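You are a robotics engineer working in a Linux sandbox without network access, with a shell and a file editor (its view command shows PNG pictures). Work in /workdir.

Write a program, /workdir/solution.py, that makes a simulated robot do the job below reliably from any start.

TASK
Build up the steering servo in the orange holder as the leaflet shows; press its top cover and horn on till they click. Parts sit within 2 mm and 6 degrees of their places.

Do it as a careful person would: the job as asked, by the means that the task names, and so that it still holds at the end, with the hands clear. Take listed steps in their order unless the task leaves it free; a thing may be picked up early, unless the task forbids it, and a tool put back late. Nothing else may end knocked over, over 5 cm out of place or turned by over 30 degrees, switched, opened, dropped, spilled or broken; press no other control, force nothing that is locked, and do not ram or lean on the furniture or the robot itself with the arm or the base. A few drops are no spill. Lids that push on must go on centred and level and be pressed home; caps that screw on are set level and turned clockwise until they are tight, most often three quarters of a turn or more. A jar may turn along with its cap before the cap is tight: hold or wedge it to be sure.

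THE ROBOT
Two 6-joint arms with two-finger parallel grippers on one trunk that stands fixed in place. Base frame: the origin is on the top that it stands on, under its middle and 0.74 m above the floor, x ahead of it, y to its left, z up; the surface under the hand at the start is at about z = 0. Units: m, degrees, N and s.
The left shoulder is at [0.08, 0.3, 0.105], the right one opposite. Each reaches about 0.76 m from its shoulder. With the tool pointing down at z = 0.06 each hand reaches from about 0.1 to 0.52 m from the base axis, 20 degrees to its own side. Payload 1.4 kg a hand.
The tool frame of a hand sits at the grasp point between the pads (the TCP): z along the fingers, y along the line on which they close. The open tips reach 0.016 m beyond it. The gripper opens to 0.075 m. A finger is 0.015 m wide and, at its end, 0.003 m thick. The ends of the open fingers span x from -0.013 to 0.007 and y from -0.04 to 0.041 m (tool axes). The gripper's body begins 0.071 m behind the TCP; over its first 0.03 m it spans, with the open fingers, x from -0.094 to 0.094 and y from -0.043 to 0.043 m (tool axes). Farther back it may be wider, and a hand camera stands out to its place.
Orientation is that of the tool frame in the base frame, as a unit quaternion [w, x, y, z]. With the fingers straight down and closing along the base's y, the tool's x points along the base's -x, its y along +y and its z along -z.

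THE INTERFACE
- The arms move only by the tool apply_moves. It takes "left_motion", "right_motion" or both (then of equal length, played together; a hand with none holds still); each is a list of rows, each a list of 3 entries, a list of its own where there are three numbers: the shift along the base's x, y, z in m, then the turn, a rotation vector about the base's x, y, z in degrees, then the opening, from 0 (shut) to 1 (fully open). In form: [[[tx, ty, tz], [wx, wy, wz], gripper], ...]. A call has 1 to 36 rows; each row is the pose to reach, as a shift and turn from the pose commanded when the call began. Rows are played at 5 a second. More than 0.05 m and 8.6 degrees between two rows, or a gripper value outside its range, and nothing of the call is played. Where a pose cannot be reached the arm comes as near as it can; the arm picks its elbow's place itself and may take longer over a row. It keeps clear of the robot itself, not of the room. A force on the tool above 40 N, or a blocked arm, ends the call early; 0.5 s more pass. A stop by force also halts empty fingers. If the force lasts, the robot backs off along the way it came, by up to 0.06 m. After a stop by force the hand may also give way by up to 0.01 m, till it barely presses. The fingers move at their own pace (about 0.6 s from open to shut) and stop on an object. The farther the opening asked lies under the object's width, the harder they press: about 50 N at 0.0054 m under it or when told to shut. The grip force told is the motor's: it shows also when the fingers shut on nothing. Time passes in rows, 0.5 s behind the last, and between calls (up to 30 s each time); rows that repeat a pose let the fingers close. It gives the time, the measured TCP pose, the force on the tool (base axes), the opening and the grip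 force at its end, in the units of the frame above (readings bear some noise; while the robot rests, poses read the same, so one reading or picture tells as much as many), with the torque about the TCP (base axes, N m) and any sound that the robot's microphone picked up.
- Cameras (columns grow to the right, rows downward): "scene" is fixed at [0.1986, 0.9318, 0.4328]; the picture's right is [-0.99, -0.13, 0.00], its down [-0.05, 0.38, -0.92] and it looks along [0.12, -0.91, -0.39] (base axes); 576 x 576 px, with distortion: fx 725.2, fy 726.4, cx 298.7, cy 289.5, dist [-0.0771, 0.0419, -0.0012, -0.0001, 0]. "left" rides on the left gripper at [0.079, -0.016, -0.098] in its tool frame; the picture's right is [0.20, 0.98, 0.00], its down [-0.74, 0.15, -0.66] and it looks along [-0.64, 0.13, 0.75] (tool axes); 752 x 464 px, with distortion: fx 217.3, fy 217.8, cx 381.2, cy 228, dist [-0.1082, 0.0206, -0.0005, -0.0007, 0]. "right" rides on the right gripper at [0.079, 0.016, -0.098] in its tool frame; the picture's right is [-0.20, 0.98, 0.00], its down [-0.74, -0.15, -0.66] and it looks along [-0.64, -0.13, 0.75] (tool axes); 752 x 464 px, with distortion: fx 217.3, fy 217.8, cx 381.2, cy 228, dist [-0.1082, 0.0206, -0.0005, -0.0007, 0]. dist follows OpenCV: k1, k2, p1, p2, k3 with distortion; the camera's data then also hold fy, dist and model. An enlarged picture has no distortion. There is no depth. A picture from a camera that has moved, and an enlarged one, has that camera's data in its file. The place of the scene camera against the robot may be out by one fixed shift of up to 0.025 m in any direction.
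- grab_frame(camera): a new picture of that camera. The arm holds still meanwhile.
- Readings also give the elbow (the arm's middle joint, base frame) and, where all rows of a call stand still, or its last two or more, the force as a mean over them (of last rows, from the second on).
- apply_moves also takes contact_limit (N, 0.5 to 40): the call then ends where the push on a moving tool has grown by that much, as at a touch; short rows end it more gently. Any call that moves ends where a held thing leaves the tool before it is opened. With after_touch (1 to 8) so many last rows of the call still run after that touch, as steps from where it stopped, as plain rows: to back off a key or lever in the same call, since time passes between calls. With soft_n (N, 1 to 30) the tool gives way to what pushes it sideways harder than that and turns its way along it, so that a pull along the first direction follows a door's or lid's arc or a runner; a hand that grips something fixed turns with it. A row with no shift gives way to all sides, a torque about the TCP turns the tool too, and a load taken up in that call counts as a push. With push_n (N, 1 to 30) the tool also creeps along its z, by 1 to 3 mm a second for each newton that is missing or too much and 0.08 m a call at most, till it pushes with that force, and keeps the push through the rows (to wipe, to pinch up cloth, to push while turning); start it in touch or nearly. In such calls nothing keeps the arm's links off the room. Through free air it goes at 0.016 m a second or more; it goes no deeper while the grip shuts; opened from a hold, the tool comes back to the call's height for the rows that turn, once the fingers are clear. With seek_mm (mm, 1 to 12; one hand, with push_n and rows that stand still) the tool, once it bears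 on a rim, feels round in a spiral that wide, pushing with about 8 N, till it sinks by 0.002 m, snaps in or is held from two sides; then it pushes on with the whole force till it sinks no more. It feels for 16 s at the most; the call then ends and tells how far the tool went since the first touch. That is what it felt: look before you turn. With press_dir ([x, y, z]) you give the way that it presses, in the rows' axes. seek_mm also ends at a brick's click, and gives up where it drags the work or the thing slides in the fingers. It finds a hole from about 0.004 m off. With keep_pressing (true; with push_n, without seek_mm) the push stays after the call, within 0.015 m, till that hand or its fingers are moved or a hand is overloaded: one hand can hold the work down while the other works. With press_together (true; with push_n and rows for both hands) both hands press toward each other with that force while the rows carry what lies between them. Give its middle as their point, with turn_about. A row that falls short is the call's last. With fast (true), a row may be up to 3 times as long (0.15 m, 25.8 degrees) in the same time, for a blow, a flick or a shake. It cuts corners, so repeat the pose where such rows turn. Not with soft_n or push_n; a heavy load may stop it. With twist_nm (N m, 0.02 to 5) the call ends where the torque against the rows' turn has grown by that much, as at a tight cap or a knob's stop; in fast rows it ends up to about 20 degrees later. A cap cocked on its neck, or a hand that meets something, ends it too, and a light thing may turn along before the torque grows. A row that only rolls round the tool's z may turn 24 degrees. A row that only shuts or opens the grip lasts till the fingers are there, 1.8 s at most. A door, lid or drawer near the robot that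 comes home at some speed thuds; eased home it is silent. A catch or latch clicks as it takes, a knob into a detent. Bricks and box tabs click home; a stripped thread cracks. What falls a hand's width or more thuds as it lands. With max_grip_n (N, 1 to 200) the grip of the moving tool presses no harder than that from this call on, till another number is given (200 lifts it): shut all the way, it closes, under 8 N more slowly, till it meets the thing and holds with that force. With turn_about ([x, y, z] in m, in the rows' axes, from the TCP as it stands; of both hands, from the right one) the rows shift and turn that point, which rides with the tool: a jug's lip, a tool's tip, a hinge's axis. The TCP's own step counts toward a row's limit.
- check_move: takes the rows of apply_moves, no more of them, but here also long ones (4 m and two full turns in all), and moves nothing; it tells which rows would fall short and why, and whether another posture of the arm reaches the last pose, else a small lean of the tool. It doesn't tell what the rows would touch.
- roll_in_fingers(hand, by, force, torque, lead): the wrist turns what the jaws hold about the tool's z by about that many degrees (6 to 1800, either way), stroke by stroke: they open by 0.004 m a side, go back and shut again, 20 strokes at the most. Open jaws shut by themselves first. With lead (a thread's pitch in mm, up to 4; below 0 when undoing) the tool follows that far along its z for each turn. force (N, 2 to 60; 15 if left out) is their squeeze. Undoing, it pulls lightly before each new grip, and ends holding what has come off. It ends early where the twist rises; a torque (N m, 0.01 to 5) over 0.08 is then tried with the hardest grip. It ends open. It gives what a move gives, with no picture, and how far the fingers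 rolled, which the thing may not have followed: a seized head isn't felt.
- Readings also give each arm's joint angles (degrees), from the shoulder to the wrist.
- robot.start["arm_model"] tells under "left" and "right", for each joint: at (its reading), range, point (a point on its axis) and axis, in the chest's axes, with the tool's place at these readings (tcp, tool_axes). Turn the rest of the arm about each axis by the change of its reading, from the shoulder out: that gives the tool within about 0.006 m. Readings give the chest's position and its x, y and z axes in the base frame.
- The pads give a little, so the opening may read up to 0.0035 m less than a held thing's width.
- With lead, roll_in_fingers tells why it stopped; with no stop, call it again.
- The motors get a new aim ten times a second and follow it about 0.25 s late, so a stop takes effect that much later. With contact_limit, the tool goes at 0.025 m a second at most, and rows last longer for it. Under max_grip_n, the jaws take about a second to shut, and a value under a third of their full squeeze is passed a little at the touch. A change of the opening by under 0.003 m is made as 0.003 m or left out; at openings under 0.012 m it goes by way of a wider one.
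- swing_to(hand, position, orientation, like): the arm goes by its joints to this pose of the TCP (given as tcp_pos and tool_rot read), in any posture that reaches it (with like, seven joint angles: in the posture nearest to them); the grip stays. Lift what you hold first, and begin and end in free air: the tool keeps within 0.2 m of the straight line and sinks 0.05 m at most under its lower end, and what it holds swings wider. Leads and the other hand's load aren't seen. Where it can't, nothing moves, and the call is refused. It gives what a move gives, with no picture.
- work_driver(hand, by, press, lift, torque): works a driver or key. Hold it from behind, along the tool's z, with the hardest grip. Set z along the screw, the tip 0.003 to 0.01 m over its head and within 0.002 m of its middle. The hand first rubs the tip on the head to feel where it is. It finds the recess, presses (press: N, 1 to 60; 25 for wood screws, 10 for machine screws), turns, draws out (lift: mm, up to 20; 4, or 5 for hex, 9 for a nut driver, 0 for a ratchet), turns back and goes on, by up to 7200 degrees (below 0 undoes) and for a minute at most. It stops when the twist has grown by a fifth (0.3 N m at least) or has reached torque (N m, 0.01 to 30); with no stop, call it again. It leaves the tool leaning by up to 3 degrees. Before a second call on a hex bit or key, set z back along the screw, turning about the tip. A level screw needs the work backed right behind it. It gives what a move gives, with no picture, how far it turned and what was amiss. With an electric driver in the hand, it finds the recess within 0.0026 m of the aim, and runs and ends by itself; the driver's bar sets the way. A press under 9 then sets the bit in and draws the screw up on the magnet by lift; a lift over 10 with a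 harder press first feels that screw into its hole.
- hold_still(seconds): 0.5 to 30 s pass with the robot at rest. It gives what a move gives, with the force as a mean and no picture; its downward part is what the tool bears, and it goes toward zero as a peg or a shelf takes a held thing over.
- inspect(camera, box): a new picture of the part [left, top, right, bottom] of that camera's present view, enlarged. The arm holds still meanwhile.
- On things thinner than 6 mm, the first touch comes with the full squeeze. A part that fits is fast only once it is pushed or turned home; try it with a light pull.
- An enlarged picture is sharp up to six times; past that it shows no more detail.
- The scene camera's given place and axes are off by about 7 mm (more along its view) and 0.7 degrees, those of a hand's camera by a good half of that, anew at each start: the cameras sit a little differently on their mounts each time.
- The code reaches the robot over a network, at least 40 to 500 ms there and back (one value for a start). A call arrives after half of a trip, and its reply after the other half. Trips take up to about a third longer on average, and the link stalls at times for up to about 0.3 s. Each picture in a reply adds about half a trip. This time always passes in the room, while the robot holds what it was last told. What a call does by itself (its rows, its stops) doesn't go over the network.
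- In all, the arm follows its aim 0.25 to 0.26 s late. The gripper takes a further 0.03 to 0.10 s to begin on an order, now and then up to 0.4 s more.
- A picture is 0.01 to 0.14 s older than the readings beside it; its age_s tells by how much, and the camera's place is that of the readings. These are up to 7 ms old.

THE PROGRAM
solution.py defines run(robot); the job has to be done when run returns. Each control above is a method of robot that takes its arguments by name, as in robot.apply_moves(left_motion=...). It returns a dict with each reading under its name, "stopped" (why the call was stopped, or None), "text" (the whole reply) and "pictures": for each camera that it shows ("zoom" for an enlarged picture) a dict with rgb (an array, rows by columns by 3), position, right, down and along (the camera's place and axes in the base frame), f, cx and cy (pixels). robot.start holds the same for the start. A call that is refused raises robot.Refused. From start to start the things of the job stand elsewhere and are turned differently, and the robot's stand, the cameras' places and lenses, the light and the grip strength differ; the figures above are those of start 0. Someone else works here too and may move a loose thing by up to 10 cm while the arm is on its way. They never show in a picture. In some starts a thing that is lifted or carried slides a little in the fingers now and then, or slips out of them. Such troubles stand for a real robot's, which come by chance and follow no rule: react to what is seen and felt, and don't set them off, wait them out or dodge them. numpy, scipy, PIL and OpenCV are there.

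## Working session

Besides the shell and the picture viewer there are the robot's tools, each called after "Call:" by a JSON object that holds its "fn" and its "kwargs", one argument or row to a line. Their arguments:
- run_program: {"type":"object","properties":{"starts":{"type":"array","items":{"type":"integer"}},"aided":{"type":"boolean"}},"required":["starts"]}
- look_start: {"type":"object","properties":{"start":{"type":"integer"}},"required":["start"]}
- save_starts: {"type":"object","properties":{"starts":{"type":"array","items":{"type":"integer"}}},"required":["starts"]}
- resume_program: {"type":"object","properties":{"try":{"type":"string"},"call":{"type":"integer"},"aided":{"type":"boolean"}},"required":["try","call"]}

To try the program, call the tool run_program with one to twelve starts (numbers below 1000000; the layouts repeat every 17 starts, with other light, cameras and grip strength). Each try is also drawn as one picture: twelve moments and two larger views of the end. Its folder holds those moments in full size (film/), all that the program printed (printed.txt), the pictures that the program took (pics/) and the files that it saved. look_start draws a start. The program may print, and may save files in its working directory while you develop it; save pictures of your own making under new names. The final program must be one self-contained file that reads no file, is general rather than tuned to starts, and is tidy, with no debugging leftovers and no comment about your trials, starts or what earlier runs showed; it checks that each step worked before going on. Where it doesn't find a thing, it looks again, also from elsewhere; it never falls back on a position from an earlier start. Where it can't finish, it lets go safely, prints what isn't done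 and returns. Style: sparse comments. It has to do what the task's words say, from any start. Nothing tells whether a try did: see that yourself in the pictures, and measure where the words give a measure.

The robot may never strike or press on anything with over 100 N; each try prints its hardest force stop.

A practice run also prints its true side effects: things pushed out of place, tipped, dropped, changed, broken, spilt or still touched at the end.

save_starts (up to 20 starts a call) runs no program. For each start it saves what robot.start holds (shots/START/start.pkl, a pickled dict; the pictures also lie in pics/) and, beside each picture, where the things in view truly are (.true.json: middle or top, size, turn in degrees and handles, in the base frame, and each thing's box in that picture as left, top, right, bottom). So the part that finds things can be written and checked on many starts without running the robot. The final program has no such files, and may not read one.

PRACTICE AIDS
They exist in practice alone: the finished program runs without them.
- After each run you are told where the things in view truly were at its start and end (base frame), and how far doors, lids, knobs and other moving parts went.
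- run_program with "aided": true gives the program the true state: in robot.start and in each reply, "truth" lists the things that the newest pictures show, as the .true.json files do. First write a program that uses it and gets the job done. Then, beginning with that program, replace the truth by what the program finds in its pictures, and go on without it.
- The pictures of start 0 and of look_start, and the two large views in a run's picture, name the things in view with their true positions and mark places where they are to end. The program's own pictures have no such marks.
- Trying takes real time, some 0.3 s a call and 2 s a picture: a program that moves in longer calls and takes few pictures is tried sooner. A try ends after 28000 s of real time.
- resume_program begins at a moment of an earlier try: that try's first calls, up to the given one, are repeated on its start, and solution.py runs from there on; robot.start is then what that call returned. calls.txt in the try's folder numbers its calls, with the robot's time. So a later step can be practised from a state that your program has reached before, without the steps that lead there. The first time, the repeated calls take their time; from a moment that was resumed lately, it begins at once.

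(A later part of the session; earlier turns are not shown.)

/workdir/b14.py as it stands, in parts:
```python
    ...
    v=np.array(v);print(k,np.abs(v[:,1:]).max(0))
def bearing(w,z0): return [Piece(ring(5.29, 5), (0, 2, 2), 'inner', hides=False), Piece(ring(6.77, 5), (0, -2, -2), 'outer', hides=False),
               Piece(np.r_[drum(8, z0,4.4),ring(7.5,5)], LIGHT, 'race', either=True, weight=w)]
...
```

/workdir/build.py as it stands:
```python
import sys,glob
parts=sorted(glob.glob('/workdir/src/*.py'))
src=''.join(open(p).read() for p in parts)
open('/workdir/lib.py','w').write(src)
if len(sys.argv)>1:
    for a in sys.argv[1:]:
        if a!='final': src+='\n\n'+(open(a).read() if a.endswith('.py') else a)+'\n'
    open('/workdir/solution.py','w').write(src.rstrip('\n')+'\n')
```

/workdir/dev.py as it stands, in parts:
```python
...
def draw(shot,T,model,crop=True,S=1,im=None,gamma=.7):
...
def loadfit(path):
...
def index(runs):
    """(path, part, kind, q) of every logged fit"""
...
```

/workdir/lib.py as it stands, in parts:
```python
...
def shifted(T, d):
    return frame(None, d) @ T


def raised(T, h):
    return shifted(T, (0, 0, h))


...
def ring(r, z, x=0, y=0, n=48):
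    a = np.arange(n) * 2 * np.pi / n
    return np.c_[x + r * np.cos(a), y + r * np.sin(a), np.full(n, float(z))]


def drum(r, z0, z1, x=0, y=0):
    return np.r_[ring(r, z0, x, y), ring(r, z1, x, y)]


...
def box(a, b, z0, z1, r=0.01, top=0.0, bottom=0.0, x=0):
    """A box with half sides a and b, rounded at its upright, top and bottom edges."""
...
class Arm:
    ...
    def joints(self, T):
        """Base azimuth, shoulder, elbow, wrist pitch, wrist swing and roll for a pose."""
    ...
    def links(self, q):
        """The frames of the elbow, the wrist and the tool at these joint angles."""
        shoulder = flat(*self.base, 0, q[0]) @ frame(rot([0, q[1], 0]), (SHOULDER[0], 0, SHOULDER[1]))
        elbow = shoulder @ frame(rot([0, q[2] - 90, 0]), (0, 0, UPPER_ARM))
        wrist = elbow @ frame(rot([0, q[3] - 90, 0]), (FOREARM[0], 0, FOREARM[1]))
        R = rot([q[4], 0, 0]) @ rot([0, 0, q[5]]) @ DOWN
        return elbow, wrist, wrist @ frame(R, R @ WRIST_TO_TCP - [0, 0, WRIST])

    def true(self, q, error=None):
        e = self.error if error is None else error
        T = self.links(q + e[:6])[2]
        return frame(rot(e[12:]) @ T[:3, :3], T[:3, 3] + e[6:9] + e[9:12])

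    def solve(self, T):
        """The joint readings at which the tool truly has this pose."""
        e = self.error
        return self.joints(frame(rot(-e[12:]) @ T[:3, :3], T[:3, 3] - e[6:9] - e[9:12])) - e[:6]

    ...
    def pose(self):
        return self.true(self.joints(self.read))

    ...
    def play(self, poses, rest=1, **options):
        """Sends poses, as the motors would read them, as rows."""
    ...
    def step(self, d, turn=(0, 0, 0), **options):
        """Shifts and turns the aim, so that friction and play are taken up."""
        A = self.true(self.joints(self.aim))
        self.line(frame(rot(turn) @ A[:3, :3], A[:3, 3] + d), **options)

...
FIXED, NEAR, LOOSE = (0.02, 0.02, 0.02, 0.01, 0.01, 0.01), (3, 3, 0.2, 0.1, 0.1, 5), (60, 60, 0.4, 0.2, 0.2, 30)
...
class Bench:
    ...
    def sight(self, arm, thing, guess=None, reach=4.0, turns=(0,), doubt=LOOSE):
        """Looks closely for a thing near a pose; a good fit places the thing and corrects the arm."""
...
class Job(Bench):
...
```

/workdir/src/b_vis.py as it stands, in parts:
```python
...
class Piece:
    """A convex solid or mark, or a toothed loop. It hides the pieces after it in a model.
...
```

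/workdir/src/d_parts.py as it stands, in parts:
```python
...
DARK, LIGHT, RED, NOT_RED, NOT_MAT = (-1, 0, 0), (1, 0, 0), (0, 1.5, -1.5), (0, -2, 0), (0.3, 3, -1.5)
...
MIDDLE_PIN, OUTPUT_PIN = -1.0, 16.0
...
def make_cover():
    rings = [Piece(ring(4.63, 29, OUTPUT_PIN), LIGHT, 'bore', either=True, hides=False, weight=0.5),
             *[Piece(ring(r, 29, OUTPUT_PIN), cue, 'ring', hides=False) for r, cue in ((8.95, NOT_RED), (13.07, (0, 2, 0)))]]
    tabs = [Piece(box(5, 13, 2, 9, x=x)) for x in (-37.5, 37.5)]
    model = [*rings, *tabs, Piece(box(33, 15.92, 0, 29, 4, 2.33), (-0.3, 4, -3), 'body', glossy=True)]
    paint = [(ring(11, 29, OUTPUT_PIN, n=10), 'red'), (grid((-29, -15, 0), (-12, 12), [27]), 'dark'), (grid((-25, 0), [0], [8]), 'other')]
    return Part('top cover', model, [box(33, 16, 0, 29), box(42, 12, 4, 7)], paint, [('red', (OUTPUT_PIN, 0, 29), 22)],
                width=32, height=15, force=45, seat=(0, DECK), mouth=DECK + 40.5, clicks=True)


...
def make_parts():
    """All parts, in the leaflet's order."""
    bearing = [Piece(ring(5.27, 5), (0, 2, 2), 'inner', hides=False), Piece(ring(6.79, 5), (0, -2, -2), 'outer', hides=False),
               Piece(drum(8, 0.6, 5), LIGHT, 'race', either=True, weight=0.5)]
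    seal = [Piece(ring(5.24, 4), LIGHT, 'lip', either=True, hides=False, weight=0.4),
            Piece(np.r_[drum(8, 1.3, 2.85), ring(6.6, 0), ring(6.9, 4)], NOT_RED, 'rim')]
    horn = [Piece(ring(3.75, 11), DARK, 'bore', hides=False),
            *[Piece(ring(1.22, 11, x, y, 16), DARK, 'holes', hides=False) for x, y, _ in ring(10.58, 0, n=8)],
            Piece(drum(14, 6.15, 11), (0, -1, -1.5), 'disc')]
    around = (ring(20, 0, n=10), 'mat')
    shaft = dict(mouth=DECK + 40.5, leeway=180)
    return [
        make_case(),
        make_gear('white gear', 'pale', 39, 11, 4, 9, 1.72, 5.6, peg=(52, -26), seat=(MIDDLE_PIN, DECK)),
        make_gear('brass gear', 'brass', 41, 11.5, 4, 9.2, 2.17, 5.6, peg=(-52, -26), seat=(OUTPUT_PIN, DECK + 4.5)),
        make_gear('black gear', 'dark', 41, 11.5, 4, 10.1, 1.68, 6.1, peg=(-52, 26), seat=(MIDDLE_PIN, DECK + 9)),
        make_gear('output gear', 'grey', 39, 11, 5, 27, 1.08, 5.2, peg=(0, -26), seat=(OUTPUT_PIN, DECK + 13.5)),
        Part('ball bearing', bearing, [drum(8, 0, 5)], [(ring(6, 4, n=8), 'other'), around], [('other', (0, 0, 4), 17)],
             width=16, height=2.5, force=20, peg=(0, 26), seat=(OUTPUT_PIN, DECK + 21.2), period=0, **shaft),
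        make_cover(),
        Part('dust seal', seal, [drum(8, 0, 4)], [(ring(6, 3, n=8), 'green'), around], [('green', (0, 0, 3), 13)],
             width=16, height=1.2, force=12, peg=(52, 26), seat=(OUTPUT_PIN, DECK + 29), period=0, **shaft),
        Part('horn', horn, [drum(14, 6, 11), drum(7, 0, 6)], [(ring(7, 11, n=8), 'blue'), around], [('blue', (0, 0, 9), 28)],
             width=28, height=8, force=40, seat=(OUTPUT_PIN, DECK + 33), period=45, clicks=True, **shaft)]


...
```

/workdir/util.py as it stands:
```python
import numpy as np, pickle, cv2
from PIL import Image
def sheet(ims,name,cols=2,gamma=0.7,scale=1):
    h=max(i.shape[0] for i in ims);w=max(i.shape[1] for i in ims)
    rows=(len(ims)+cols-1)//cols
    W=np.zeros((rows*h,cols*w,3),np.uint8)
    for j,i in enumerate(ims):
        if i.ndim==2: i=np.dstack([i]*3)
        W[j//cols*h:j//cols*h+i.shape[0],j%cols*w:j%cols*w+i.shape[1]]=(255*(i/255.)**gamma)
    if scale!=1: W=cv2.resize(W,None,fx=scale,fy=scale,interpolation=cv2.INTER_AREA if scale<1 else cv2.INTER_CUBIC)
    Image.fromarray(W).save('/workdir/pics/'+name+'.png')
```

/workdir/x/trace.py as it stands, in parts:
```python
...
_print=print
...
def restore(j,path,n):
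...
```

```bash
cd /workdir; python3 - <<'E'
p='src/d_parts.py';s=open(p).read()
a=s.index("    rings = [Piece(ring(4.63");b=s.index("    paint = [(ring(11, 29")
s=s[:a]+'''    model = [Piece(ring(4.66, 28.85, OUTPUT_PIN), LIGHT, 'bore', either=True, hides=False, weight=0.5),
             Piece(ring(8.94, 28.8, OUTPUT_PIN), NOT_RED, 'inner', hides=False, weight=0.4),
             Piece(drum(12.94, 28.7, 29.1, OUTPUT_PIN), (0, 2, 0), 'outer', hides=False),
             *[Piece(box(5, 13, 2, 9, x=x)) for x in (-37.5, 37.5)],
             Piece(box(33, 15.8, 0, 28.7, 4, 2.1), (-0.3, 4, -3), 'body', weight=0.7)]
'''+s[b:]
s=s.replace("ring(5.27, 5)","ring(5.29, 5)").replace("ring(6.79, 5)","ring(6.77, 5)").replace("Piece(drum(8, 0.6, 5), LIGHT, 'race', either=True, weight=0.5)","Piece(np.r_[drum(8, 0.6, 4.4), ring(7.5, 5)], LIGHT, 'race', either=True, weight=0.3)")
open(p,'w').write(s)
E
cat > x/hop.py <<'E'
def run(robot):
    robot.start.setdefault('arm_model',pickle.load(open('/workdir/shots/11/start.pkl','rb'))['arm_model'])
    st=pickle.load(open('/workdir/shots/11/start.pkl','rb'));now=robot.start;robot.start=st
    job=Job(robot);restore(job,'/workdir/runs/018_start11/states.pkl',208)
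    arm=job.arms[0];part=arm.load;_print(part.name)
    seat=job.seat(part)
    def g():
        job.sight(arm,job.holder,doubt=FIXED);return (arm.pose@part.held)[:3,3]-seat[:3,3]
    base=arm.true(arm.joints(arm.aim));rng=np.random.default_rng(1)
    for amp,n in ((0,5),(.6,5),(1.2,5),(.6,10)):
        out=[]
        for k in range(7):
            d=np.r_[rng.normal(0,1,2),0];T=shifted(base,d)
            q=arm.solve(T);up=arm.solve(raised(T,8))-q;back=up+amp*np.where(up<-.01,-1,1)
            arm.play([arm.links(q+back*t)[2] for t in np.r_[1,np.linspace(1,0,n)]])
            a=g()-d;r1=arm.pose[:3,3]
            arm.step((0,0,-5),pace=2);b=g()-d
            out.append(np.r_[a,b-a])
        out=np.array(out);_print(amp,n,'mean',out.mean(0),'sd',out.std(0))
    _print(up)
E
sed -i 's/robot.start.setdefault.*//' x/hop.py; ls shots; python3 build.py x/trace.py x/hop.py; sed -n 206,210p runs/018_start11/calls.txt; ls x
```

```text
0
1
10
11
12
13
14
15
16
2
3
4
5
6
7
8
9
206 215.3 s inspect
207 215.6 s inspect
208 216.8 s apply_moves
209 216.9 s inspect
210 218.4 s apply_moves
collect.py
hop.py
probe_body.py
seal.py
steps.py
survey.py
trace.py
```

```bash
cd /workdir; head -12 x/seal.py
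```

```text
def run(robot):
    job=Job(robot);job.survey()
    part=job.parts[7]
    part.pose = job.block.pose @ flat(*part.peg, PEG_SEAT)
    _, arm, lean, yaw, put = job.plan(part)
    arm.grip = part.width + 16
    job.travel(arm, job.over(job.grasp(part, part.pose, yaw, lean)))
    job.sight(arm, job.block, reach=25, turns=(-3, 0, 3))
    part.pose = job.block.pose @ flat(*part.peg, PEG_SEAT)
    arm.line(raised(job.grasp(part, part.pose, yaw, lean), 22), pace=20)
    k=0
    for height,force,gap,dy in [(1,8,0,0),(1,200,15,0),(1,20,0,0),(1,4,0,0),(1,8,0,1.5),(1,8,0,-1.5),(3,8,0,0),(3,8,0,1.5),(3,8,0,-1.5)]:
```

Call:
{"fn": "resume_program", "kwargs": {
  "try": "018_start11",
  "call": 208
}}

```text
start 11: the program ran to its end; ended at 327 s after 112 calls; force stops 0; side effects: sv bearing is still touched; picture: runs/020_start11/film.png
truly, at the start (base frame, m): servo case middle [0.194, 0.109, 0.03], turned -138.0 degrees; servo gear middle [0.393, 0.262, 0.024], turned -170.0 degrees; servo gear middle [0.495, 0.281, 0.025], turned -170.0 degrees; servo gear middle [0.504, 0.229, 0.025], turned -170.0 degrees; output gear middle [0.444, 0.271, 0.034], turned -170.0 degrees; ball bearing middle [0.453, 0.22, 0.023], turned -170.0 degrees; dust seal middle [0.402, 0.211, 0.022], turned -170.0 degrees; servo top cover middle [0.226, 0.024, 0.015], turned 118.0 degrees; servo horn middle [0.093, 0.0, 0.006], turned -55.0 degrees; peg block middle [0.448, 0.246, 0.013], turned -170.0 degrees; notebook middle [0.191, -0.438, 0.007], turned -143.0 degrees; leaflet middle [0.516, -0.032, 0.133], turned -134.0 degrees
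truly, at the end (base frame, m): servo case middle [0.318, 0.099, 0.036], turned -135.0 degrees; servo gear middle [0.319, 0.1, 0.048], turned -139.0 degrees; servo gear middle [0.307, 0.088, 0.053], turned -142.0 degrees; servo gear middle [0.319, 0.1, 0.058], turned -134.0 degrees; output gear middle [0.307, 0.089, 0.071], turned -138.0 degrees; ball bearing middle [0.308, 0.087, 0.094], turned 125.0 degrees; dust seal middle [0.402, 0.211, 0.022], turned -170.0 degrees; servo top cover middle [0.226, 0.024, 0.015], turned 118.0 degrees; servo horn middle [0.093, 0.0, 0.006], turned -55.0 degrees; notebook middle [0.191, -0.438, 0.007], turned -143.0 degrees; peg block middle [0.448, 0.246, 0.013], turned -170.0 degrees; leaflet middle [0.516, -0.032, 0.133], turned -134.0 degrees
ball bearing
0 5 mean [ 0.66 -0.28 30.02 -0.09  0.09 -5.09] sd [0.53 0.39 0.63 0.26 0.24 0.38]
0.6 5 mean [ 1.39  0.5  30.66 -0.18 -0.19 -4.56] sd [0.28 0.36 0.61 0.31 0.21 0.42]
1.2 5 mean [ 1.45  0.77 31.21  0.02 -0.35 -5.1 ] sd [0.45 0.34 0.52 0.44 0.35 0.76]
0.6 10 mean [ 1.24  0.63 30.73 -0.06 -0.16 -4.76] sd [0.4  0.44 0.43 0.34 0.47 0.64]
[ 0.   -0.05 -1.75  1.81  0.    0.  ]
```

```bash
cd /workdir; grep -n "peg block" runs/018_start8/log.txt | tail -1 | cut -c1-120; python3 - <<'E'
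from dev import *
d=loadfit('runs/018_start8/f126.pkl')
M=[Piece(np.r_[drum(6,12,20,x,y)],LIGHT,either=True,hides=False) for x in(-52,0,52) for y in(-26,26)]+[Piece(drum(2,20,32,x,y),LIGHT,either=True,hides=False) for x in(-52,0,52) for y in(-26,26)]
sheet([draw(d['shot'],d['fit'],M,S=3)],'a',1,1)
E
```

```text
207:  l peg block ok (320.4,337.0,1.8 yaw -114.8 tilt 0.5) f126 q=1.00 n=181 [slab:1.00]
```

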